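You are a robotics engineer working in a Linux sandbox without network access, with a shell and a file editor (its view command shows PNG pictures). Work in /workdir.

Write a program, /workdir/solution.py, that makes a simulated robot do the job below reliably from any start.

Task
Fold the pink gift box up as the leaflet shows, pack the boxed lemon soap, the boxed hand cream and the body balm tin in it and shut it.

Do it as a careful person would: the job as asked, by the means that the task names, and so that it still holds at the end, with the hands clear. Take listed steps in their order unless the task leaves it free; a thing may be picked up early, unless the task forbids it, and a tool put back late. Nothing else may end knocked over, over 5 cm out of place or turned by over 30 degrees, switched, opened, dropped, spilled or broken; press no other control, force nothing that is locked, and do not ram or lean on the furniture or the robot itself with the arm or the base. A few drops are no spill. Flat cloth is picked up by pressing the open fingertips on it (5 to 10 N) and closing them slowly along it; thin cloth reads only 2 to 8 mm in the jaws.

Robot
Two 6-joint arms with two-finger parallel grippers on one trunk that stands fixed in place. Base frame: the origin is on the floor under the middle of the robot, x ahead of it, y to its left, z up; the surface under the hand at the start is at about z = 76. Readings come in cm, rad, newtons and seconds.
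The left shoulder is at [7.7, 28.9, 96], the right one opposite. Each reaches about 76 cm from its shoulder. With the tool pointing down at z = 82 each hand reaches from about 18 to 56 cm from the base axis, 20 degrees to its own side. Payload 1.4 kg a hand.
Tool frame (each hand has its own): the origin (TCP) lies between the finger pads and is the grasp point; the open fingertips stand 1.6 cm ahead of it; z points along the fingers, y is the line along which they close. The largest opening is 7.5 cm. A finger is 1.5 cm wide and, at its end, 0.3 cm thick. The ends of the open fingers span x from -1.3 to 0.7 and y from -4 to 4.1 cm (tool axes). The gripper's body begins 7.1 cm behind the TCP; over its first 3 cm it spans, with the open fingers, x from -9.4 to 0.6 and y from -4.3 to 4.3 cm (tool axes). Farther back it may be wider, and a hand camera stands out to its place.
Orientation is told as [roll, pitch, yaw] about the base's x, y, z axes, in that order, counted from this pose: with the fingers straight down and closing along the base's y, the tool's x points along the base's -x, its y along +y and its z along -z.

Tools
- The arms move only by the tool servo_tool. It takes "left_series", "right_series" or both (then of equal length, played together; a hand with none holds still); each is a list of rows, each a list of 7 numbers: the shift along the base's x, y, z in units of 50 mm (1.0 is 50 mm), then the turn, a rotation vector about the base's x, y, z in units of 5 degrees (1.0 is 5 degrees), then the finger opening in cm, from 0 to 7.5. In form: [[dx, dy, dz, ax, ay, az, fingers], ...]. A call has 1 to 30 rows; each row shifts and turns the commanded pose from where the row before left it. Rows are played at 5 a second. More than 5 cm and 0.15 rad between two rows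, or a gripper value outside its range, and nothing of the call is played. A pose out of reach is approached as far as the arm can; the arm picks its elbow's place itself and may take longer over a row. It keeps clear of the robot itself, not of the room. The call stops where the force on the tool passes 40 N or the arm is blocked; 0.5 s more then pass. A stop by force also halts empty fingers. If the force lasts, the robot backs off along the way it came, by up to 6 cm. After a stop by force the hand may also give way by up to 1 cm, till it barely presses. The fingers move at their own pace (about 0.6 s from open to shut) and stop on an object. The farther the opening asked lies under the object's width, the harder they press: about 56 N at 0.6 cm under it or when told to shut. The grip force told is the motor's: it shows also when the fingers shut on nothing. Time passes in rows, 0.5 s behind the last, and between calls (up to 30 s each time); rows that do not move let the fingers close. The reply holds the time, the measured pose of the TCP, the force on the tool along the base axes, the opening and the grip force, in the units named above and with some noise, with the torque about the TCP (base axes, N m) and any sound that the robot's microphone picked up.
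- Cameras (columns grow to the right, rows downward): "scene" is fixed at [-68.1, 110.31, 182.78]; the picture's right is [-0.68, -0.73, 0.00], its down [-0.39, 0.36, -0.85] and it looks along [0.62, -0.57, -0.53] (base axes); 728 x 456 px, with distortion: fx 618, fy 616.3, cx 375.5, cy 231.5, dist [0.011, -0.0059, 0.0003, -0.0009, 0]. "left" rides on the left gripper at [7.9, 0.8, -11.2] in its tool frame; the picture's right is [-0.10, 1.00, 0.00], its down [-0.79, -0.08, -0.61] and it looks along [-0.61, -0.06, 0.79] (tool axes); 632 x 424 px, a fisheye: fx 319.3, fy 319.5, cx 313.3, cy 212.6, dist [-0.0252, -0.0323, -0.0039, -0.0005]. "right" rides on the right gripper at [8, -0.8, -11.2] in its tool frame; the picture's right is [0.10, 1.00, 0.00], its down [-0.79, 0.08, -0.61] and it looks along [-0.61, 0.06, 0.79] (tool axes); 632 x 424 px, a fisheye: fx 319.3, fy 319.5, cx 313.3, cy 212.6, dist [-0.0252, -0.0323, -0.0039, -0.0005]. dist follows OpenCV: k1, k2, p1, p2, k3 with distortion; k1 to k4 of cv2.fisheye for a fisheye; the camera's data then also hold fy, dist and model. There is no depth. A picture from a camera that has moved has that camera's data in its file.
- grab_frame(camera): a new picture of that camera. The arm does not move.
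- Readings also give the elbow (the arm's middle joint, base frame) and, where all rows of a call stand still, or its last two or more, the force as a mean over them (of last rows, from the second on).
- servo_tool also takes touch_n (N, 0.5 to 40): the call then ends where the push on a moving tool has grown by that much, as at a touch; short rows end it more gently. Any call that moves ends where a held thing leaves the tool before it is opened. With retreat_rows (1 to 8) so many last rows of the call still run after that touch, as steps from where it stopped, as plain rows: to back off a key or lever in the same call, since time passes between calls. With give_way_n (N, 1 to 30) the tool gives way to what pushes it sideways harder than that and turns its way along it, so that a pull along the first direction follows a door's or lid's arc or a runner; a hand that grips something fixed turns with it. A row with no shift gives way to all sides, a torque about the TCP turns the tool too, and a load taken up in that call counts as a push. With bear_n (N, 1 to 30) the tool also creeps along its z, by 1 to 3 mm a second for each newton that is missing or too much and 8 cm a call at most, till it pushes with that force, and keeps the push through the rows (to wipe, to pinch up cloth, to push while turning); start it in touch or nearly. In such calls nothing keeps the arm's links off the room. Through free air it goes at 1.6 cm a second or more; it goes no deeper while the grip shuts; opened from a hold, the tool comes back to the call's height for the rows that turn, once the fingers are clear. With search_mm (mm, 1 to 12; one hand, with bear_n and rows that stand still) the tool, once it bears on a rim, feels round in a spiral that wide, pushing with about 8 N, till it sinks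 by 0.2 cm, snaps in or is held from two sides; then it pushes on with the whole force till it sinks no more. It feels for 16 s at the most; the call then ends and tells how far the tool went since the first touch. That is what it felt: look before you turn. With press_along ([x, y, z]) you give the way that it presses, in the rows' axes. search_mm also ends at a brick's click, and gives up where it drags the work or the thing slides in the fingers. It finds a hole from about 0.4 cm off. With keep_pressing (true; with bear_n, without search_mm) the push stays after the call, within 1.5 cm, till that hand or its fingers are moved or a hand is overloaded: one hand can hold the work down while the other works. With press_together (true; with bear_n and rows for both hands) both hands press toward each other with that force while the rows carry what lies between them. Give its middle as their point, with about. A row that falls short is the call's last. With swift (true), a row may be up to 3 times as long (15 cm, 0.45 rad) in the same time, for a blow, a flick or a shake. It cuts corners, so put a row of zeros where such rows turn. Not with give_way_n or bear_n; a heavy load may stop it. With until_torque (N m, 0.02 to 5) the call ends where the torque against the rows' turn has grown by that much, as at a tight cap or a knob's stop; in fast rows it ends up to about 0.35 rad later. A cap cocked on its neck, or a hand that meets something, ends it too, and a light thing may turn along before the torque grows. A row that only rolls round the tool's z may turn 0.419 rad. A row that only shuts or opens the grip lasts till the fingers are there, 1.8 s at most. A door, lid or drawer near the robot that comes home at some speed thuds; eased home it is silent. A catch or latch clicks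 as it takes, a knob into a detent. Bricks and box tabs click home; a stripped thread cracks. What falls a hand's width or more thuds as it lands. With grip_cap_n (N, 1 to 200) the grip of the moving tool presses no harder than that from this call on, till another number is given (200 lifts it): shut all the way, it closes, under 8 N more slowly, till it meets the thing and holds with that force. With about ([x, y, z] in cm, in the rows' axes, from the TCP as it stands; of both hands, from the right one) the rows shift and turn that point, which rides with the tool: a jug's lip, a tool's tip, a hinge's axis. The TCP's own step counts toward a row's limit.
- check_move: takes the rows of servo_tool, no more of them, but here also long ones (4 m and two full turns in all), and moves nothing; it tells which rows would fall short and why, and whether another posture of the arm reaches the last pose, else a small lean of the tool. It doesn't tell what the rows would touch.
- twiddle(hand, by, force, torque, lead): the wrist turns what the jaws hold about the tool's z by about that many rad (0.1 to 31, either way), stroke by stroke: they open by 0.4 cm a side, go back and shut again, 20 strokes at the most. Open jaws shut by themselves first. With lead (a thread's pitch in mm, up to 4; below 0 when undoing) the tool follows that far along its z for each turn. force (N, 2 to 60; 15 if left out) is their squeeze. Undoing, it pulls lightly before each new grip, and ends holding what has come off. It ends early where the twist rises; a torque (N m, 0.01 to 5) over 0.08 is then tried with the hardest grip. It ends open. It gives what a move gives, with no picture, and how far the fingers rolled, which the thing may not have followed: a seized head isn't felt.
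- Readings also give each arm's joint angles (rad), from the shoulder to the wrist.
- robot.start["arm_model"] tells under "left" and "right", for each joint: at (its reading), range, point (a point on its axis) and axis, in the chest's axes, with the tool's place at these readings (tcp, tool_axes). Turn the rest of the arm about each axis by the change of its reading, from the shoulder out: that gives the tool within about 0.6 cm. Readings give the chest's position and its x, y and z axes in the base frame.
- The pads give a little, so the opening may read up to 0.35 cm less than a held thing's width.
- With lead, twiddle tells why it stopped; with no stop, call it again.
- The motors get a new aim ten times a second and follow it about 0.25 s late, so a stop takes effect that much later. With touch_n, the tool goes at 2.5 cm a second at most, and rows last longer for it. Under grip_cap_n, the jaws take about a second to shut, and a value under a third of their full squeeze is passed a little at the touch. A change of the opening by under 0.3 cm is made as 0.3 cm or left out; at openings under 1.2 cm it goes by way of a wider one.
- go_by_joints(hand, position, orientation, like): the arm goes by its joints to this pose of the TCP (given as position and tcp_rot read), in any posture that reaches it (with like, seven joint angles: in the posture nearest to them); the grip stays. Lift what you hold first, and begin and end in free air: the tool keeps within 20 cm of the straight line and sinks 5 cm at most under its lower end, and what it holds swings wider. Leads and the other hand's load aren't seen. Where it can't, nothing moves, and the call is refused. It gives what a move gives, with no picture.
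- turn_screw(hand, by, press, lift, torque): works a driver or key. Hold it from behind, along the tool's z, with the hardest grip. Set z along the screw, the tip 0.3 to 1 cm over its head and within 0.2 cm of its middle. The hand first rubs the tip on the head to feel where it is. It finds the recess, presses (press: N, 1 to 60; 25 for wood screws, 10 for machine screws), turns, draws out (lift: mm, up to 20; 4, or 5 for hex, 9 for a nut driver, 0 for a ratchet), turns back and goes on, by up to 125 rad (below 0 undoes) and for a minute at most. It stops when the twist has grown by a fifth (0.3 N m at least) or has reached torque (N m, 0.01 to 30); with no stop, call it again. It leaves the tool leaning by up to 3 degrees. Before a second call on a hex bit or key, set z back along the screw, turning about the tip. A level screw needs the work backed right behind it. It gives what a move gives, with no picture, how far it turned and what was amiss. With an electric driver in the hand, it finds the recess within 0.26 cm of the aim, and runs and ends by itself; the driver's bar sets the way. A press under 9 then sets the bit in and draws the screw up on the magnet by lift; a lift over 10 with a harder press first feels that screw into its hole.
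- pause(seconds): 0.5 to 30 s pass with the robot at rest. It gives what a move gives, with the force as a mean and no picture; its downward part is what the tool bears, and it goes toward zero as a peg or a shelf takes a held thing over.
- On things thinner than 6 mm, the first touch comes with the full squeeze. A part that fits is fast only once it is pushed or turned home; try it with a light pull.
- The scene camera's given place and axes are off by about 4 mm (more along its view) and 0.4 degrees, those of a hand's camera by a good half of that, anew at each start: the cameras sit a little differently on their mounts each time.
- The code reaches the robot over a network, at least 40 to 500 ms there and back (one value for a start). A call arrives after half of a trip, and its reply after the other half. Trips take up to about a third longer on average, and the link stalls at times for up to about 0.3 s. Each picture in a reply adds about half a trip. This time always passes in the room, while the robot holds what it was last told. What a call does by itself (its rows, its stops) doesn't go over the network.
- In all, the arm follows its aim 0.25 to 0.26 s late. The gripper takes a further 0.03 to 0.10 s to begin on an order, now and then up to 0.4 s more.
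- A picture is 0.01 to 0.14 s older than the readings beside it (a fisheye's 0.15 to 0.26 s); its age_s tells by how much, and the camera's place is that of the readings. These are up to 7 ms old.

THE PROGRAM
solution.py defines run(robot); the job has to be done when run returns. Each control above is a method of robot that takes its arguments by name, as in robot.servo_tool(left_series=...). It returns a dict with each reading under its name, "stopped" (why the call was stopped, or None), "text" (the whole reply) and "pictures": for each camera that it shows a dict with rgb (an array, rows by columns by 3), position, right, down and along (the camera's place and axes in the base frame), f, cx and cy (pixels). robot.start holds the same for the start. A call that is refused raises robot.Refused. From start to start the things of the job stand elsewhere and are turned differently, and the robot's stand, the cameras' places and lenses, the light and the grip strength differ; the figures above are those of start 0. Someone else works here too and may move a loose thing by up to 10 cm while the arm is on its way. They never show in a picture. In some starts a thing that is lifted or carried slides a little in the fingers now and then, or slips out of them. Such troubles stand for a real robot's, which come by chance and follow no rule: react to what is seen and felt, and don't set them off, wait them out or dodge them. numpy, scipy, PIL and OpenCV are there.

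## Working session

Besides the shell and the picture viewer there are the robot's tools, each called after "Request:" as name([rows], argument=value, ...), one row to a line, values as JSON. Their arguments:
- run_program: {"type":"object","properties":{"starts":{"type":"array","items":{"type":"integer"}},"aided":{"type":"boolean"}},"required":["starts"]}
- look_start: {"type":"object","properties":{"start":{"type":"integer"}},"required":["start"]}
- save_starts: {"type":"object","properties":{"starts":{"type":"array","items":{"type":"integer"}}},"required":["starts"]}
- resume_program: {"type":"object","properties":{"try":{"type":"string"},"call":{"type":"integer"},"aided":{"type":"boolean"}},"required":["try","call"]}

Start 0 reads:
time: 0.0
left_position: [31.42, 10.9, 97.31]
left_tcp_rot: [-0.002, 0.002, -0.004]
left_contact_force: [-0.5, -0.5, -0.1]
left_moment: [-0.02, 0.02, 0.0]
left_grip_width: 7.49
left_gripper_force: 0.1
left_joint angles: [0.569, 0.316, 0.0, 1.485, 1.34, 1.567, 0.565]
left_elbow: [14.59, 24.49, 121.09]
right_position: [34.9, -25.71, 97.31]
right_tcp_rot: [-0.007, -0.003, 0.002]
right_contact_force: [-0.2, 0.5, 0.6]
right_moment: [0.01, 0.01, 0.0]
right_grip_width: 7.49
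right_gripper_force: 0.1
right_joint angles: [0.133, 0.241, 0.0, 1.581, 1.316, 1.578, 0.131]
right_elbow: [14.19, -28.91, 121.61]
chest position: [0.01, -0.01, 96.0]
chest axes: [[1.0, -0.0002, 0.0], [0.0002, 1.0, 0.0], [0.0, 0.0, 1.0]]
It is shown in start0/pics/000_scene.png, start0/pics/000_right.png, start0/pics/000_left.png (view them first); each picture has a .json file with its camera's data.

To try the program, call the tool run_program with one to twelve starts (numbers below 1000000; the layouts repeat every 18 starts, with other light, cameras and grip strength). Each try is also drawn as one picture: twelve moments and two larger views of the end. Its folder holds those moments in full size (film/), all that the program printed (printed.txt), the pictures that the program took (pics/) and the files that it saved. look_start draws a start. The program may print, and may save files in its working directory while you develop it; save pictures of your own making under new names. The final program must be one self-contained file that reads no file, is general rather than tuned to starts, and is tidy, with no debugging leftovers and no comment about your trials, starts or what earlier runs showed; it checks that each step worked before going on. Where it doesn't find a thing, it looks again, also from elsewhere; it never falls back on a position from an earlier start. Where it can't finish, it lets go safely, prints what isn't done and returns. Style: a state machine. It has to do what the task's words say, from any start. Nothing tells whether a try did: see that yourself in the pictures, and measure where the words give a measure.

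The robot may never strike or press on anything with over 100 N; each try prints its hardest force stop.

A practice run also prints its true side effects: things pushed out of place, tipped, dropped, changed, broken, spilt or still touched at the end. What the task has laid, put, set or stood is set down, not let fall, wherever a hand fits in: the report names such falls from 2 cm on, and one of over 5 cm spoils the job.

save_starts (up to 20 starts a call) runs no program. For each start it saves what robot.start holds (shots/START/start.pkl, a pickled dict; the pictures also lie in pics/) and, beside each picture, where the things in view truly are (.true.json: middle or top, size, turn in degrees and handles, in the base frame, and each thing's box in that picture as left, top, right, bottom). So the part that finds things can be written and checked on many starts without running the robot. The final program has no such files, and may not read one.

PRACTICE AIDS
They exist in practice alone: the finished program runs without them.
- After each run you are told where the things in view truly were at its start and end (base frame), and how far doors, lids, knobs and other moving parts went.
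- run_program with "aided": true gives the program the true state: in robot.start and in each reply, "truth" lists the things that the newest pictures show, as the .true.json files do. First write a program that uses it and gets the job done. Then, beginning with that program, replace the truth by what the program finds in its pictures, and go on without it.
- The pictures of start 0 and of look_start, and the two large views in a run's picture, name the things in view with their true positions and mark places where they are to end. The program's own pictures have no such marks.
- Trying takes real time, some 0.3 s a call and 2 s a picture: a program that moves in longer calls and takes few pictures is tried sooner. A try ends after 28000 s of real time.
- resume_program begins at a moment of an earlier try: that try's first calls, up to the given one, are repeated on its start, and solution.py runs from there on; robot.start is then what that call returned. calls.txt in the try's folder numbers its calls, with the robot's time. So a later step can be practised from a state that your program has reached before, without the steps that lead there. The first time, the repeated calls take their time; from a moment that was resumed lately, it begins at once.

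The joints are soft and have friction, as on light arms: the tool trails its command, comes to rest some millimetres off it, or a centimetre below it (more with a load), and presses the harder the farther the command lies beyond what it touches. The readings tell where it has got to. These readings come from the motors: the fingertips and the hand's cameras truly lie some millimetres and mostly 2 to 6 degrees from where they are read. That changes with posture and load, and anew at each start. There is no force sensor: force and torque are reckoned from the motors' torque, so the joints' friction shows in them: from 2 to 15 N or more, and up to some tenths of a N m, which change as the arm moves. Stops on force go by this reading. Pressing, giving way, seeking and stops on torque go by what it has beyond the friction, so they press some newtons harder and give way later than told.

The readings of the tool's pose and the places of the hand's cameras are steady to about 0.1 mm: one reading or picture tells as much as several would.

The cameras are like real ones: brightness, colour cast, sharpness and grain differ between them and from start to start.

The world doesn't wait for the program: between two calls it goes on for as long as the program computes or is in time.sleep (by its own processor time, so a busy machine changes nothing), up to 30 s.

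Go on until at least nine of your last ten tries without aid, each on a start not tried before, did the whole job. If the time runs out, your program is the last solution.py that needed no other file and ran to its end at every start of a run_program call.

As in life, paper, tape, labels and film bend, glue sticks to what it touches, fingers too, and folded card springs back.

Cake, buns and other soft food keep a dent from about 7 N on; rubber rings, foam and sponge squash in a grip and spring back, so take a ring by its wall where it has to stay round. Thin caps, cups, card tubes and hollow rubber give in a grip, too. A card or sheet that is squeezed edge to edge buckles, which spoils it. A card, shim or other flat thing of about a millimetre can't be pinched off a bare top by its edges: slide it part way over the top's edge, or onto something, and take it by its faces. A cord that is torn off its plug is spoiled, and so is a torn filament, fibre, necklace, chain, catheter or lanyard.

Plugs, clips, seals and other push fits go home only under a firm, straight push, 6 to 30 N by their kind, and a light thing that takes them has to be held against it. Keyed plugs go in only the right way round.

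```bash
cd /workdir; ls -laR . | head -50; cat start0/pics/*.json; nproc; free -g; python3 -V
```

```text
.:
total 16
drwxr-xr-x  4 agent agent 4096 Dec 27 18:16 .
drwxr-xr-x 22 root  root  4096 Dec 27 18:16 ..
drwxr-xr-x  2 agent agent 4096 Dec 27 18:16 pics
drwxr-xr-x  3 agent agent 4096 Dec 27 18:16 start0

./pics:
total 8
drwxr-xr-x 2 agent agent 4096 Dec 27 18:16 .
drwxr-xr-x 4 agent agent 4096 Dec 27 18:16 ..

./start0:
total 12
drwxr-xr-x 3 agent agent 4096 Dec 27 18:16 .
drwxr-xr-x 4 agent agent 4096 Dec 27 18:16 ..
drwxr-xr-x 2 agent agent 4096 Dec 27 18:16 pics

./start0/pics:
total 1180
drwxr-xr-x 2 agent agent   4096 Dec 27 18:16 .
drwxr-xr-x 3 agent agent   4096 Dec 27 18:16 ..
-rw-r--r-- 1 agent agent    275 Jan  1  1970 000_left.json
-rw-r--r-- 1 agent agent 374802 Jan  1  1970 000_left.png
-rw-r--r-- 1 agent agent    276 Jan  1  1970 000_right.json
-rw-r--r-- 1 agent agent 348969 Jan  1  1970 000_right.png
-rw-r--r-- 1 agent agent    275 Jan  1  1970 000_scene.json
-rw-r--r-- 1 agent agent 457018 Jan  1  1970 000_scene.png
{"position": [23.53, 11.68, 108.43], "right": [0.0997, 0.9951, -0.0014], "down": [0.788, -0.0781, 0.6106], "along": [0.6075, -0.062, -0.7919], "f": 319.3, "cx": 313.3, "cy": 212.6, "fy": 319.5, "dist": [-0.0252, -0.0323, -0.0039, -0.0005], "model": "fisheye", "age_s": 0.251}{"position": [26.97, -26.45, 108.42], "right": [-0.0984, 0.9951, -0.0058], "down": [0.7848, 0.0812, 0.6144], "along": [0.6119, 0.0559, -0.789], "f": 319.3, "cx": 313.3, "cy": 212.6, "fy": 319.5, "dist": [-0.0252, -0.0323, -0.0039, -0.0005], "model": "fisheye", "age_s": 0.225}{"position": [-68.1, 110.31, 182.78], "right": [-0.6783, -0.7348, 0.0], "down": [-0.3898, 0.3598, -0.8477], "along": [0.6229, -0.575, -0.5304], "f": 618.0, "cx": 375.5, "cy": 231.5, "fy": 616.3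, "dist": [0.011, -0.0059, 0.0003, -0.0009, 0], "model": "radial", "age_s": 0.129}2
               total        used        free      shared  buff/cache   available
Mem:               3           0           3           0           0           3
Swap:              0           0           0
Python 3.13.15
```

View /workdir/start0/pics/000_scene.png

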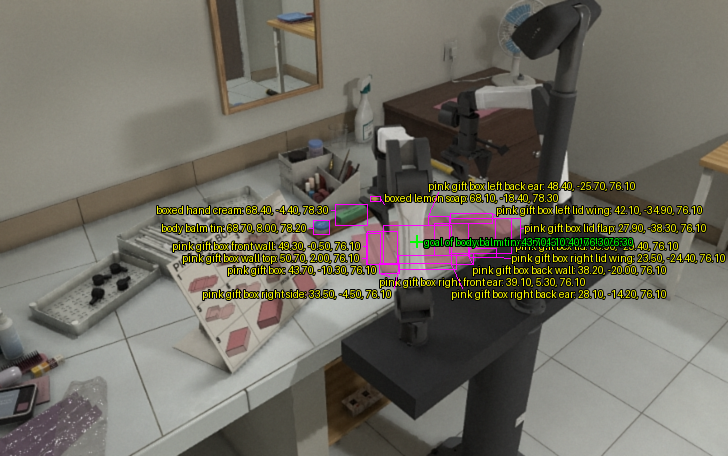

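View /workdir/start0/pics/000_left.png

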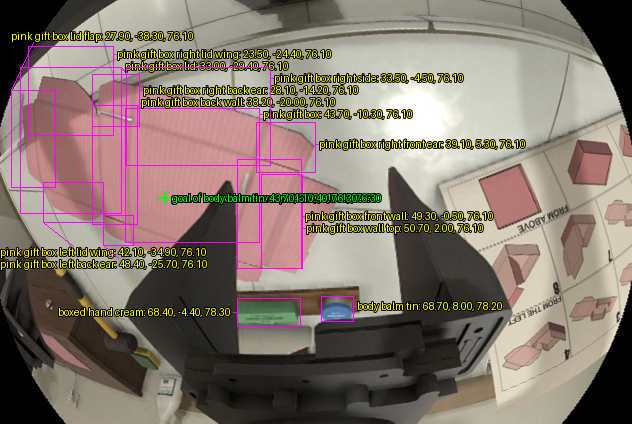

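View /workdir/start0/pics/000_right.png

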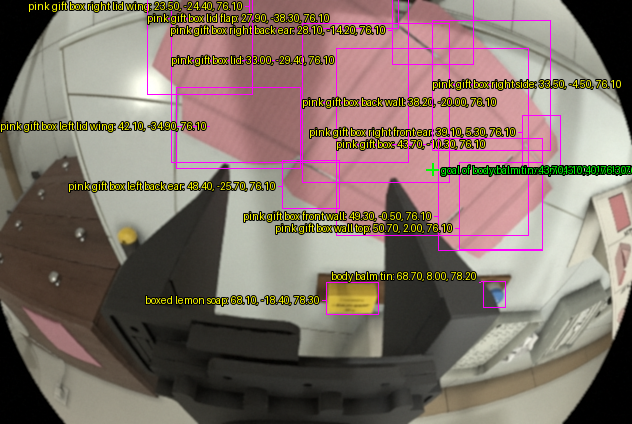

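Request:
save_starts(starts=[0,1,2,3,4,5,6,7,8,9,10,11,12,13,14,15,16,17])

```text
shots/0: start.pkl, pics/000_scene.true.json, pics/000_right.true.json, pics/000_left.true.json
shots/1: start.pkl, pics/000_scene.true.json, pics/000_right.true.json, pics/000_left.true.json
shots/2: start.pkl, pics/000_scene.true.json, pics/000_right.true.json, pics/000_left.true.json
shots/3: start.pkl, pics/000_scene.true.json, pics/000_right.true.json, pics/000_left.true.json
shots/4: start.pkl, pics/000_scene.true.json, pics/000_right.true.json, pics/000_left.true.json
shots/5: start.pkl, pics/000_scene.true.json, pics/000_right.true.json, pics/000_left.true.json
shots/6: start.pkl, pics/000_scene.true.json, pics/000_right.true.json, pics/000_left.true.json
shots/7: start.pkl, pics/000_scene.true.json, pics/000_right.true.json, pics/000_left.true.json
shots/8: start.pkl, pics/000_scene.true.json, pics/000_right.true.json, pics/000_left.true.json
shots/9: start.pkl, pics/000_scene.true.json, pics/000_right.true.json, pics/000_left.true.json
shots/10: start.pkl, pics/000_scene.true.json, pics/000_right.true.json, pics/000_left.true.json
shots/11: start.pkl, pics/000_scene.true.json, pics/000_right.true.json, pics/000_left.true.json
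shots/12: start.pkl, pics/000_scene.true.json, pics/000_right.true.json, pics/000_left.true.json
shots/13: start.pkl, pics/000_scene.true.json, pics/000_right.true.json, pics/000_left.true.json
shots/14: start.pkl, pics/000_scene.true.json, pics/000_right.true.json, pics/000_left.true.json
shots/15: start.pkl, pics/000_scene.true.json, pics/000_right.true.json, pics/000_left.true.json
shots/16: start.pkl, pics/000_scene.true.json, pics/000_right.true.json, pics/000_left.true.json
shots/17: start.pkl, pics/000_scene.true.json, pics/000_right.true.json, pics/000_left.true.json
```

```bash
cd /workdir; ls -R shots/0; cat shots/0/pics/000_right.true.json; echo; cat shots/0/pics/000_scene.true.json; python3 -c "
import pickle
s=pickle.load(open('shots/0/start.pkl','rb'))
for k,v in s.items():
    if k!='pictures': print(k,':',v)
for k,v in s['pictures'].items(): print(k,{a:(b if a!='rgb' else b.shape) for a,b in v.items()})
"; python3 -c "import cv2,scipy,numpy;print(cv2.__version__,scipy.__version__,numpy.__version__)"; pip list 2>/dev/null
```

```text
shots/0:
pics
start.pkl

shots/0/pics:
000_left.json
000_left.png
000_left.true.json
000_right.json
000_right.png
000_right.true.json
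000_scene.json
000_scene.png
000_scene.true.json
{"time_s": 0.0, "things": [{"name": "pink gift box", "centre": [43.7, -10.3, 76.1], "size": [18.3, 17.3, 0.3], "yaw": 151.0, "tilt": 0, "foot_top_z": [76.0, 76.3], "box": [336, 48, 528, 235]}, {"name": "boxed lemon soap", "centre": [68.1, -18.4, 78.3], "size": [7.5, 4.8, 2.6], "yaw": 91.0, "tilt": 0, "foot_top_z": [77.0, 79.6], "box": [326, 282, 378, 314]}, {"name": "pink gift box inside", "top": [43.7, -10.4, 76.3], "size": [15.6, 13.6], "yaw": 151.0}, {"name": "boxed hand cream", "centre": [68.4, -4.4, 78.3], "size": [11.5, 3.0, 2.6], "yaw": 91.0, "tilt": 0, "foot_top_z": [77.0, 79.6]}, {"name": "body balm tin", "centre": [68.7, 8.0, 78.2], "size": [5.2, 5.2, 2.4], "yaw": 89.0, "tilt": 0, "foot_top_z": [77.0, 79.4], "box": [483, 281, 505, 307]}, {"name": "pink gift box lid", "centre": [33.0, -29.4, 76.1], "moves": "turns", "axis": [-0.87, 0.49, 0.0], "pivot": [37.0, -22.2, 76.1], "now": -0.0, "shut_open": [90.0, 0.0], "box": [171, -47, 408, 162]}, {"name": "pink gift box back wall", "centre": [38.2, -20.0, 76.1], "moves": "turns", "axis": [-0.87, 0.49, 0.0], "pivot": [39.5, -17.8, 76.1], "now": -0.0, "shut_open": [90.0, 0.0], "box": [302, 23, 449, 182]}, {"name": "pink gift box right front ear", "centre": [39.1, 5.3, 76.1], "handles": [[40.6, 7.1, 76.1]], "moves": "turns", "axis": [0.87, -0.49, 0.0], "pivot": [37.6, 2.8, 76.1], "now": -0.0, "shut_open": [90.0, 0.0], "box": [522, 115, 560, 169]}, {"name": "pink gift box right lid wing", "centre": [23.5, -24.4, 76.1], "handles": [[21.6, -24.7, 76.1]], "moves": "turns", "axis": [0.49, 0.87, 0.0], "pivot": [25.4, -25.1, 76.1], "now": 0.0, "shut_open": [90.0, 0.0], "box": [249, -67, 398, 28]}, {"name": "pink gift box left lid wing", "centre": [42.1, -34.9, 76.1], "handles": [[42.8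, -36.7, 76.1]], "moves": "turns", "axis": [-0.49, -0.87, 0.0], "pivot": [40.5, -33.6, 76.1], "now": 0.0, "shut_open": [90.0, 0.0], "box": [176, 87, 300, 168]}, {"name": "pink gift box right back ear", "centre": [28.1, -14.2, 76.1], "handles": [[27.4, -16.4, 76.1]], "moves": "turns", "axis": [-0.87, 0.49, 0.0], "pivot": [29.4, -11.7, 76.1], "now": 0.0, "shut_open": [90.0, 0.0], "box": [392, -5, 473, 64]}, {"name": "pink gift box left back ear", "centre": [48.4, -25.7, 76.1], "handles": [[46.5, -27.2, 76.1]], "moves": "turns", "axis": [-0.87, 0.49, 0.0], "pivot": [49.9, -23.3, 76.1], "now": 0.0, "shut_open": [90.0, 0.0], "box": [282, 160, 339, 208]}, {"name": "pink gift box lid flap", "centre": [27.9, -38.3, 76.1], "handles": [[27.3, -39.5, 76.1]], "moves": "turns", "axis": [-0.87, 0.49, 0.0], "pivot": [29.0, -36.4, 76.1], "now": 0.0, "shut_open": [90.0, 0.0], "box": [147, -54, 252, 94]}, {"name": "pink gift box right side", "centre": [33.5, -4.5, 76.1], "moves": "turns", "axis": [0.49, 0.87, 0.0], "pivot": [35.8, -5.8, 76.1], "now": 0.0, "shut_open": [90.0, 0.0], "box": [432, 20, 550, 150]}, {"name": "pink gift box front wall", "centre": [49.3, -0.5, 76.1], "moves": "turns", "axis": [0.87, -0.49, 0.0], "pivot": [48.0, -2.7, 76.1], "now": -0.0, "shut_open": [90.0, 0.0], "box": [438, 138, 542, 250]}, {"name": "pink gift box wall top", "centre": [50.7, 2.0, 76.1], "moves": "turns", "axis": [0.87, -0.49, 0.0], "pivot": [50.5, 1.7, 76.1], "now": -0.0, "shut_open": [90.0, 0.0], "box": [459, 162, 542, 249]}]}
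{"time_s": 0.0, "things": [{"name": "pink gift box", "centre": [43.7, -10.3, 76.1], "size": [18.3, 17.3, 0.3], "yaw": 151.0, "tilt": 0, "foot_top_z": [76.0, 76.3], "box": [383, 225, 451, 263]}, {"name": "boxed lemon soap", "centre": [68.1, -18.4, 78.3], "size": [7.5, 4.8, 2.6], "yaw": 91.0, "tilt": 0, "foot_top_z": [77.0, 79.6], "box": [370, 196, 380, 201]}, {"name": "pink gift box inside", "top": [43.7, -10.4, 76.3], "size": [15.6, 13.6], "yaw": 151.0}, {"name": "boxed hand cream", "centre": [68.4, -4.4, 78.3], "size": [11.5, 3.0, 2.6], "yaw": 91.0, "tilt": 0, "foot_top_z": [77.0, 79.6], "box": [335, 204, 367, 225]}, {"name": "body balm tin", "centre": [68.7, 8.0, 78.2], "size": [5.2, 5.2, 2.4], "yaw": 89.0, "tilt": 0, "foot_top_z": [77.0, 79.4], "box": [313, 220, 329, 234]}, {"name": "pink gift box lid", "centre": [33.0, -29.4, 76.1], "moves": "turns", "axis": [-0.87, 0.49, 0.0], "pivot": [37.0, -22.2, 76.1], "now": -0.0, "shut_open": [90.0, 0.0], "box": [449, 218, 511, 253]}, {"name": "pink gift box back wall", "centre": [38.2, -20.0, 76.1], "moves": "turns", "axis": [-0.87, 0.49, 0.0], "pivot": [39.5, -17.8, 76.1], "now": -0.0, "shut_open": [90.0, 0.0], "box": [434, 223, 468, 255]}, {"name": "pink gift box right front ear", "centre": [39.1, 5.3, 76.1], "handles": [[40.6, 7.1, 76.1]], "moves": "turns", "axis": [0.87, -0.49, 0.0], "pivot": [37.6, 2.8, 76.1], "now": -0.0, "shut_open": [90.0, 0.0], "box": [379, 263, 399, 273]}, {"name": "pink gift box right lid wing", "centre": [23.5, -24.4, 76.1], "handles": [[21.6, -24.7, 76.1]], "moves": "turns", "axis": [0.49, 0.87, 0.0], "pivot": [25.4, -25.1, 76.1], "now": 0.0, "shut_open": [90.0, 0.0], "box": [469, 248, 496, 257]}, {"name": "pink gift box left lid wing", "centre": [42.1, -34.9, 76.1], "handles": [[42.8, -36.7, 76.1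]], "moves": "turns", "axis": [-0.49, -0.87, 0.0], "pivot": [40.5, -33.6, 76.1], "now": 0.0, "shut_open": [90.0, 0.0], "box": [450, 213, 492, 223]}, {"name": "pink gift box right back ear", "centre": [28.1, -14.2, 76.1], "handles": [[27.4, -16.4, 76.1]], "moves": "turns", "axis": [-0.87, 0.49, 0.0], "pivot": [29.4, -11.7, 76.1], "now": 0.0, "shut_open": [90.0, 0.0], "box": [451, 253, 473, 264]}, {"name": "pink gift box left back ear", "centre": [48.4, -25.7, 76.1], "handles": [[46.5, -27.2, 76.1]], "moves": "turns", "axis": [-0.87, 0.49, 0.0], "pivot": [49.9, -23.3, 76.1], "now": 0.0, "shut_open": [90.0, 0.0], "box": [428, 216, 449, 225]}, {"name": "pink gift box lid flap", "centre": [27.9, -38.3, 76.1], "handles": [[27.3, -39.5, 76.1]], "moves": "turns", "axis": [-0.87, 0.49, 0.0], "pivot": [29.0, -36.4, 76.1], "now": 0.0, "shut_open": [90.0, 0.0], "box": [495, 218, 520, 240]}, {"name": "pink gift box right side", "centre": [33.5, -4.5, 76.1], "moves": "turns", "axis": [0.49, 0.87, 0.0], "pivot": [35.8, -5.8, 76.1], "now": 0.0, "shut_open": [90.0, 0.0], "box": [398, 255, 456, 269]}, {"name": "pink gift box front wall", "centre": [49.3, -0.5, 76.1], "moves": "turns", "axis": [0.87, -0.49, 0.0], "pivot": [48.0, -2.7, 76.1], "now": -0.0, "shut_open": [90.0, 0.0], "box": [367, 231, 397, 264]}, {"name": "pink gift box wall top", "centre": [50.7, 2.0, 76.1], "moves": "turns", "axis": [0.87, -0.49, 0.0], "pivot": [50.5, 1.7, 76.1], "now": -0.0, "shut_open": [90.0, 0.0], "box": [366, 233, 380, 264]}]}stopped : None
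text : time: 0.0
left_position: [31.42, 10.9, 97.31]
left_tcp_rot: [-0.002, 0.002, -0.004]
left_contact_force: [-0.5, -0.5, -0.1]
left_moment: [-0.02, 0.02, 0.0]
left_grip_width: 7.49
left_gripper_force: 0.1
left_joint angles: [0.569, 0.316, 0.0, 1.485, 1.34, 1.567, 0.565]
left_elbow: [14.59, 24.49, 121.09]
right_position: [34.9, -25.71, 97.31]
right_tcp_rot: [-0.007, -0.003, 0.002]
right_contact_force: [-0.2, 0.5, 0.6]
right_moment: [0.01, 0.01, 0.0]
right_grip_width: 7.49
right_gripper_force: 0.1
right_joint angles: [0.133, 0.241, 0.0, 1.581, 1.316, 1.578, 0.131]
right_elbow: [14.19, -28.91, 121.61]
chest position: [0.01, -0.01, 96.0]
chest axes: [[1.0, -0.0002, 0.0], [0.0002, 1.0, 0.0], [0.0, 0.0, 1.0]]
time : 0.0
left_position : [31.42, 10.9, 97.31]
left_tcp_rot : [-0.002, 0.002, -0.004]
left_contact_force : [-0.5, -0.5, -0.1]
left_moment : [-0.02, 0.02, 0.0]
left_grip_width : 7.49
left_gripper_force : 0.1
left_joint angles : [0.569, 0.316, 0.0, 1.485, 1.34, 1.567, 0.565]
left_elbow : [14.59, 24.49, 121.09]
right_position : [34.9, -25.71, 97.31]
right_tcp_rot : [-0.007, -0.003, 0.002]
right_contact_force : [-0.2, 0.5, 0.6]
right_moment : [0.01, 0.01, 0.0]
right_grip_width : 7.49
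right_gripper_force : 0.1
right_joint angles : [0.133, 0.241, 0.0, 1.581, 1.316, 1.578, 0.131]
right_elbow : [14.19, -28.91, 121.61]
chest position : [0.01, -0.01, 96.0]
chest axes : [[1.0, -0.0002, 0.0], [0.0002, 1.0, 0.0], [0.0, 0.0, 1.0]]
arm_model : {'left': {'at': [0.56828, 0.31625, 0.0, 1.48597, 1.33989, 1.56818, 0.56566], 'range': [[-2.58309, 3.01942], [-1.53589, 2.05949], [0.0, 0.0], [0.03491, 3.05433], [-1.53589, 1.53589], [0.03491, 3.10669], [-2.05949, 2.05949]], 'point': [[6.0, 30.0, -4.09], [7.68, 28.92, 0.0], [7.68, 28.92, 0.0], [14.61, 24.5, 25.09], [35.86, 10.93, 25.31], [39.19, 8.81, 17.91], [35.86, 10.92, 14.38]], 'axis': [[0.0, 0.0, -1.0], [0.5382, 0.8428, 0.0], [0.0, 0.0, 0.0], [0.5382, 0.8428, 0.0], [0.5382, 0.8428, 0.0], [0.8428, -0.5382, -0.0005], [0.0018, 0.002, 1.0]], 'slides': [False, False, False, False, False, False, False], 'tcp': [31.43, 10.91, 1.29], 'tool_axes': [[-1.0, 0.0027, 0.0018], [0.0027, 1.0, -0.002], [-0.0018, -0.002, -1.0]]}, 'right': {'at': [0.1323, 0.24103, 0.0, 1.58144, 1.31633, 1.5776, 0.13107], 'range': [[-2.58309, 3.01942], [-1.53589, 2.05949], [0.0, 0.0], [0.03491, 3.05433], [-1.53589, 1.53589], [0.03491, 3.10669], [-2.05949, 2.05949]], 'point': [[6.0, -30.0, -4.09], [7.98, -29.73, 0.0], [7.98, -29.73, 0.0], [14.23, -28.9, 25.64], [39.23, -25.58, 25.35], [43.17, -25.06, 17.96], [39.26, -25.6, 14.42]], 'axis': [[0.0, 0.0, 1.0], [-0.1318, 0.9913, 0.0], [0.0, 0.0, 0.0], [-0.1318, 0.9913, 0.0], [-0.1318, 0.9913, 0.0], [-0.9913, -0.1318, -0.0028], [0.0037, -0.0064, -1.0]], 'slides': [False, False, False, False, False, False, False], 'tcp': [34.91, -25.69, 1.3], 'tool_axes': [[-1.0, -0.0011, -0.0037], [-0.0011, 1.0, -0.0064], [0.0037, -0.0064, -1.0]]}}
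scene {'position': array([-68.1 , 110.31, 182.78]), 'right': array([-0.6783, -0.7348,  0.    ]), 'down': array([-0.3898,  0.3598, -0.8477]), 'along': array([ 0.6229, -0.575 , -0.5304]), 'f': 618.0, 'cx': 375.5, 'cy': 231.5, 'fy': 616.3, 'dist': array([ 0.011 , -0.0059,  0.0003, -0.0009,  0.    ]), 'model': 'radial', 'age_s': 0.129, 'rgb': (456, 728, 3)}
right {'position': array([ 26.97, -26.45, 108.42]), 'right': array([-0.0984,  0.9951, -0.0058]), 'down': array([0.7848, 0.0812, 0.6144]), 'along': array([ 0.6119,  0.0559, -0.789 ]), 'f': 319.3, 'cx': 313.3, 'cy': 212.6, 'fy': 319.5, 'dist': array([-0.0252, -0.0323, -0.0039, -0.0005]), 'model': 'fisheye', 'age_s': 0.225, 'rgb': (424, 632, 3)}
left {'position': array([ 23.53,  11.68, 108.43]), 'right': array([ 0.0997,  0.9951, -0.0014]), 'down': array([ 0.788 , -0.0781,  0.6106]), 'along': array([ 0.6075, -0.062 , -0.7919]), 'f': 319.3, 'cx': 313.3, 'cy': 212.6, 'fy': 319.5, 'dist': array([-0.0252, -0.0323, -0.0039, -0.0005]), 'model': 'fisheye', 'age_s': 0.251, 'rgb': (424, 632, 3)}
4.12.0 1.16.1 2.3.5
```

```bash
cd /workdir; cat > tab.py <<'E'
import json,glob,pickle,numpy as np
for s in range(18):
    T={}
    for c in ('scene','left','right'):
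        for t in json.load(open(f'shots/{s}/pics/000_{c}.true.json'))['things']: T[t['name']]=t
    st=pickle.load(open(f'shots/{s}/start.pkl','rb'))
    print(s, st['left_position'], st['right_position'], st['scene' if 'scene' in st else 'pictures']['scene']['position'] if 'pictures' in st else '', len(T))
    for n,t in T.items():
        if 'size' in t: print('    ',n,t.get('centre',t.get('top')),t['size'],t['yaw'])
    print('    ',[n[14:] for n in T if 'moves' in T[n]])
E
python3 tab.py
python3 -c "
from PIL import Image
for c,(w,h) in (('scene',(728,456)),('left',(632,424)),('right',(632,424))):
  for k in range(2):
    im=Image.new('RGB',(w*3,h*3))
    for i in range(9):
        im.paste(Image.open(f'shots/{k*9+i}/pics/000_{c}.png'),((i%3)*w,(i//3)*h))
    im.save(f'/tmp/m_{c}{k}.png')
"
```

```text
0 [31.42, 10.9, 97.31] [34.9, -25.71, 97.31] [-68.1  110.31 182.78] 16
     pink gift box [43.7, -10.3, 76.1] [18.3, 17.3, 0.3] 151.0
     boxed lemon soap [68.1, -18.4, 78.3] [7.5, 4.8, 2.6] 91.0
     pink gift box inside [43.7, -10.4, 76.3] [15.6, 13.6] 151.0
     boxed hand cream [68.4, -4.4, 78.3] [11.5, 3.0, 2.6] 91.0
     body balm tin [68.7, 8.0, 78.2] [5.2, 5.2, 2.4] 89.0
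     ['lid', 'back wall', 'right front ear', 'right lid wing', 'left lid wing', 'right back ear', 'left back ear', 'lid flap', 'right side', 'front wall', 'wall top']
1 [26.24, 8.23, 100.66] [33.47, -20.98, 97.32] [-10.84  23.37 183.72] 16
     pink gift box [25.4, -6.9, 76.1] [18.3, 17.3, 0.3] 172.0
     boxed lemon soap [49.9, 7.8, 78.3] [7.5, 4.8, 2.6] -89.0
     pink gift box inside [25.3, -7.1, 76.3] [15.6, 13.6] 172.0
     boxed hand cream [49.7, -6.2, 78.3] [11.5, 3.0, 2.6] -89.0
     body balm tin [49.4, -18.7, 78.2] [5.2, 5.2, 2.4] -91.0
     ['left back ear', 'left lid wing', 'back wall', 'inner wall', 'wall top', 'front wall', 'left side', 'lid', 'right front ear', 'left front ear', 'lid flap']
2 [30.36, 13.82, 97.36] [27.61, -44.17, 97.13] [  1.96  -0.53 148.7 ] 16
     pink gift box [34.8, 12.8, 76.1] [18.3, 17.3, 0.3] -177.0
     boxed lemon soap [56.8, -17.3, 78.3] [7.5, 4.8, 2.6] 91.0
     pink gift box inside [34.8, 12.6, 76.3] [15.6, 13.6] -177.0
     boxed hand cream [57.0, -3.3, 78.3] [11.5, 3.0, 2.6] 91.0
     body balm tin [57.2, 9.2, 78.2] [5.2, 5.2, 2.4] 89.0
     ['right side', 'front wall', 'right front ear', 'back wall', 'wall top', 'right back ear', 'left side', 'inner wall', 'left front ear', 'left back ear', 'lid']
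3 [29.66, 15.52, 97.31] [31.31, -11.79, 97.33] [-28.69 109.88 170.62] 16
     pink gift box [26.9, 4.2, 76.1] [18.3, 17.3, 0.3] -155.0
     boxed lemon soap [50.9, 14.9, 78.3] [7.5, 4.8, 2.6] -80.0
     pink gift box inside [27.0, 4.0, 76.3] [15.6, 13.6] -155.0
     boxed hand cream [52.8, 1.1, 78.3] [11.5, 3.0, 2.6] -80.0
     body balm tin [54.4, -11.3, 78.2] [5.2, 5.2, 2.4] -82.0
     ['left front ear', 'lid', 'back wall', 'front wall', 'wall top', 'right lid wing', 'right back ear', 'left side', 'inner wall', 'left lid wing', 'left back ear']
4 [26.79, 5.6, 97.33] [33.15, -21.41, 97.33] [ 90.59 -64.91 142.98] 16
     pink gift box [29.9, -6.0, 76.1] [18.3, 17.3, 0.3] -161.0
     boxed lemon soap [55.3, -19.2, 78.3] [7.5, 4.8, 2.6] 87.0
     pink gift box inside [30.0, -6.2, 76.3] [15.6, 13.6] -161.0
     boxed hand cream [56.5, -5.3, 78.3] [11.5, 3.0, 2.6] 87.0
     body balm tin [57.6, 7.2, 78.2] [5.2, 5.2, 2.4] 85.0
     ['front wall', 'wall top', 'inner wall', 'back wall', 'lid', 'left front ear', 'right back ear', 'right lid wing', 'right front ear', 'left lid wing', 'left back ear']
5 [27.19, 2.98, 97.38] [33.19, -21.32, 97.29] [102.66  62.89 158.97] 16
     pink gift box [35.7, -5.3, 76.1] [18.3, 17.3, 0.3] -178.0
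     boxed lemon soap [58.9, 0.0, 78.3] [7.5, 4.8, 2.6] -98.0
     pink gift box inside [35.7, -5.4, 76.3] [15.6, 13.6] -178.0
     boxed hand cream [56.5, -13.8, 78.3] [11.5, 3.0, 2.6] -98.0
     body balm tin [54.4, -26.2, 78.2] [5.2, 5.2, 2.4] -100.0
     ['right front ear', 'back wall', 'lid', 'front wall', 'wall top', 'right side', 'right lid wing', 'right back ear', 'inner wall', 'left lid wing', 'left back ear']
6 [26.76, 6.03, 97.33] [28.21, -17.84, 102.31] [-57.07 124.33 176.28] 16
     pink gift box [37.3, -0.8, 76.1] [18.3, 17.3, 0.3] 165.0
     boxed lemon soap [60.7, 3.9, 78.3] [7.5, 4.8, 2.6] -92.0
     pink gift box inside [37.3, -1.0, 76.3] [15.6, 13.6] 165.0
     boxed hand cream [59.8, -10.1, 78.3] [11.5, 3.0, 2.6] -92.0
     body balm tin [59.0, -22.6, 78.2] [5.2, 5.2, 2.4] -94.0
     ['right side', 'right front ear', 'front wall', 'right back ear', 'wall top', 'lid', 'right lid wing', 'inner wall', 'back wall', 'lid flap', 'left lid wing']
7 [35.67, 28.3, 97.26] [26.43, -6.98, 97.31] [ -2.74  93.13 158.37] 16
     pink gift box [31.6, 9.5, 76.1] [18.3, 17.3, 0.3] -171.0
     boxed lemon soap [56.9, 21.0, 78.3] [7.5, 4.8, 2.6] -89.0
     pink gift box inside [31.7, 9.3, 76.3] [15.6, 13.6] -171.0
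     boxed hand cream [56.7, 7.0, 78.3] [11.5, 3.0, 2.6] -89.0
     body balm tin [56.5, -5.5, 78.2] [5.2, 5.2, 2.4] -91.0
     ['right back ear', 'right lid wing', 'inner wall', 'wall top', 'left front ear', 'back wall', 'front wall', 'lid', 'right side', 'lid flap', 'left side']
8 [29.45, 15.64, 97.32] [30.95, -12.38, 99.85] [-28.75 -74.29 164.17] 16
     pink gift box [38.9, 0.4, 76.1] [18.3, 17.3, 0.3] 162.0
     boxed lemon soap [63.6, 15.7, 78.3] [7.5, 4.8, 2.6] -98.0
     pink gift box inside [38.8, 0.2, 76.3] [15.6, 13.6] 162.0
     boxed hand cream [61.3, 1.9, 78.3] [11.5, 3.0, 2.6] -98.0
     body balm tin [59.1, -10.4, 78.2] [5.2, 5.2, 2.4] -100.0
     ['right front ear', 'back wall', 'right side', 'lid', 'front wall', 'wall top', 'right back ear', 'inner wall', 'right lid wing', 'left back ear', 'left lid wing']
9 [31.91, 23.05, 97.26] [26.49, -7.1, 97.36] [ -53.99 -156.82  199.74] 16
     pink gift box [26.3, 5.5, 76.1] [18.3, 17.3, 0.3] -175.0
     boxed lemon soap [49.7, -7.5, 78.3] [7.5, 4.8, 2.6] 83.0
     pink gift box inside [26.3, 5.3, 76.3] [15.6, 13.6] -175.0
     boxed hand cream [52.0, 6.3, 78.3] [11.5, 3.0, 2.6] 83.0
     body balm tin [54.0, 18.7, 78.2] [5.2, 5.2, 2.4] 81.0
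     ['back wall', 'inner wall', 'lid', 'left front ear', 'wall top', 'front wall', 'right back ear', 'left back ear', 'right lid wing', 'left lid wing', 'right side']
10 [28.5, 17.28, 101.18] [26.3, -7.23, 97.38] [ -49.49 -100.69  181.27] 16
     pink gift box [37.6, 6.0, 76.1] [18.3, 17.3, 0.3] 151.0
     boxed lemon soap [62.5, 15.8, 78.3] [7.5, 4.8, 2.6] -86.0
     pink gift box inside [37.5, 5.9, 76.3] [15.6, 13.6] 151.0
     boxed hand cream [62.9, 1.8, 78.3] [11.5, 3.0, 2.6] -86.0
     body balm tin [63.2, -10.7, 78.2] [5.2, 5.2, 2.4] -88.0
     ['lid', 'back wall', 'right lid wing', 'right back ear', 'left lid wing', 'lid flap', 'right front ear', 'right side', 'left back ear', 'front wall', 'wall top']
11 [26.95, 3.88, 97.39] [29.44, -26.23, 97.28] [-63.67  66.89 166.28] 16
     pink gift box [30.2, -13.5, 76.1] [18.3, 17.3, 0.3] -169.0
     boxed lemon soap [53.9, 2.3, 78.3] [7.5, 4.8, 2.6] -89.0
     pink gift box inside [30.2, -13.7, 76.3] [15.6, 13.6] -169.0
     boxed hand cream [53.7, -11.7, 78.3] [11.5, 3.0, 2.6] -89.0
     body balm tin [53.5, -24.2, 78.2] [5.2, 5.2, 2.4] -91.0
     ['inner wall', 'wall top', 'back wall', 'front wall', 'right back ear', 'lid', 'right lid wing', 'right front ear', 'left front ear', 'left back ear', 'right side']
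12 [26.42, 6.41, 101.36] [35.7, -25.62, 97.32] [ 92.08 -60.32 151.2 ] 16
     pink gift box [33.8, -4.4, 76.1] [18.3, 17.3, 0.3] 158.0
     boxed lemon soap [54.6, -5.2, 78.3] [7.5, 4.8, 2.6] -90.0
     pink gift box inside [33.7, -4.5, 76.3] [15.6, 13.6] 158.0
     boxed hand cream [54.1, -19.2, 78.3] [11.5, 3.0, 2.6] -90.0
     body balm tin [53.6, -31.7, 78.2] [5.2, 5.2, 2.4] -92.0
     ['left lid wing', 'left back ear', 'lid', 'back wall', 'right front ear', 'right side', 'lid flap', 'front wall', 'wall top', 'left side', 'inner wall']
13 [34.49, 19.03, 97.32] [30.66, -12.94, 97.3] [-16.66  84.22 138.15] 16
     pink gift box [31.8, 6.3, 76.1] [18.3, 17.3, 0.3] 156.0
     boxed lemon soap [56.9, 12.6, 78.3] [7.5, 4.8, 2.6] -93.0
     pink gift box inside [31.8, 6.1, 76.3] [15.6, 13.6] 156.0
     boxed hand cream [55.8, -1.4, 78.3] [11.5, 3.0, 2.6] -93.0
     body balm tin [54.8, -13.8, 78.2] [5.2, 5.2, 2.4] -95.0
     ['wall top', 'front wall', 'left lid wing', 'inner wall', 'lid', 'left back ear', 'right front ear', 'back wall', 'left front ear', 'right side', 'lid flap']
14 [31.02, 12.04, 97.34] [32.16, -22.77, 97.29] [104.53 -91.58 175.1 ] 16
     pink gift box [39.0, -9.6, 76.1] [18.3, 17.3, 0.3] 170.0
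     boxed lemon soap [61.9, 11.3, 78.3] [7.5, 4.8, 2.6] -91.0
     pink gift box inside [38.9, -9.8, 76.3] [15.6, 13.6] 170.0
     boxed hand cream [61.1, -2.7, 78.3] [11.5, 3.0, 2.6] -91.0
     body balm tin [60.5, -15.2, 78.2] [5.2, 5.2, 2.4] -93.0
     ['back wall', 'right back ear', 'right front ear', 'lid', 'right lid wing', 'inner wall', 'wall top', 'front wall', 'right side', 'left back ear', 'left lid wing']
15 [33.12, 21.36, 97.19] [26.22, -7.09, 97.35] [ 97.07 103.29 119.06] 16
     pink gift box [35.4, 8.5, 76.1] [18.3, 17.3, 0.3] 168.0
     boxed lemon soap [57.7, 16.4, 78.3] [7.5, 4.8, 2.6] -92.0
     pink gift box inside [35.3, 8.4, 76.3] [15.6, 13.6] 168.0
     boxed hand cream [56.7, 2.4, 78.3] [11.5, 3.0, 2.6] -92.0
     body balm tin [55.9, -10.1, 78.2] [5.2, 5.2, 2.4] -94.0
     ['front wall', 'wall top', 'inner wall', 'right front ear', 'right lid wing', 'lid', 'back wall', 'right back ear', 'right side', 'lid flap', 'left front ear']
16 [29.42, 40.95, 97.01] [32.52, -22.34, 102.99] [-23.61  56.82 203.99] 16
     pink gift box [29.8, -14.9, 76.1] [18.3, 17.3, 0.3] -160.0
     boxed lemon soap [56.6, 7.1, 78.3] [7.5, 4.8, 2.6] -85.0
     pink gift box inside [29.9, -15.1, 76.3] [15.6, 13.6] -160.0
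     boxed hand cream [57.4, -6.9, 78.3] [11.5, 3.0, 2.6] -85.0
     body balm tin [58.0, -19.3, 78.2] [5.2, 5.2, 2.4] -87.0
     gift box leaflet [45.3, 37.7, 89.3] [42.0, 19.3, 26.5] -85.0
     ['back wall', 'right back ear', 'left back ear', 'lid', 'right side', 'left side', 'right lid wing', 'left lid wing', 'front wall', 'wall top']
17 [27.07, 4.07, 97.35] [31.45, -23.95, 101.26] [101.36  48.09 170.58] 16
     pink gift box [38.4, -7.7, 76.1] [18.3, 17.3, 0.3] -173.0
     boxed lemon soap [59.6, -1.6, 78.3] [7.5, 4.8, 2.6] -79.0
     pink gift box inside [38.4, -7.8, 76.3] [15.6, 13.6] -173.0
     boxed hand cream [61.8, -15.4, 78.3] [11.5, 3.0, 2.6] -79.0
     body balm tin [63.9, -27.7, 78.2] [5.2, 5.2, 2.4] -81.0
     ['right front ear', 'wall top', 'front wall', 'inner wall', 'right side', 'right back ear', 'right lid wing', 'back wall', 'lid', 'left front ear', 'lid flap']
```

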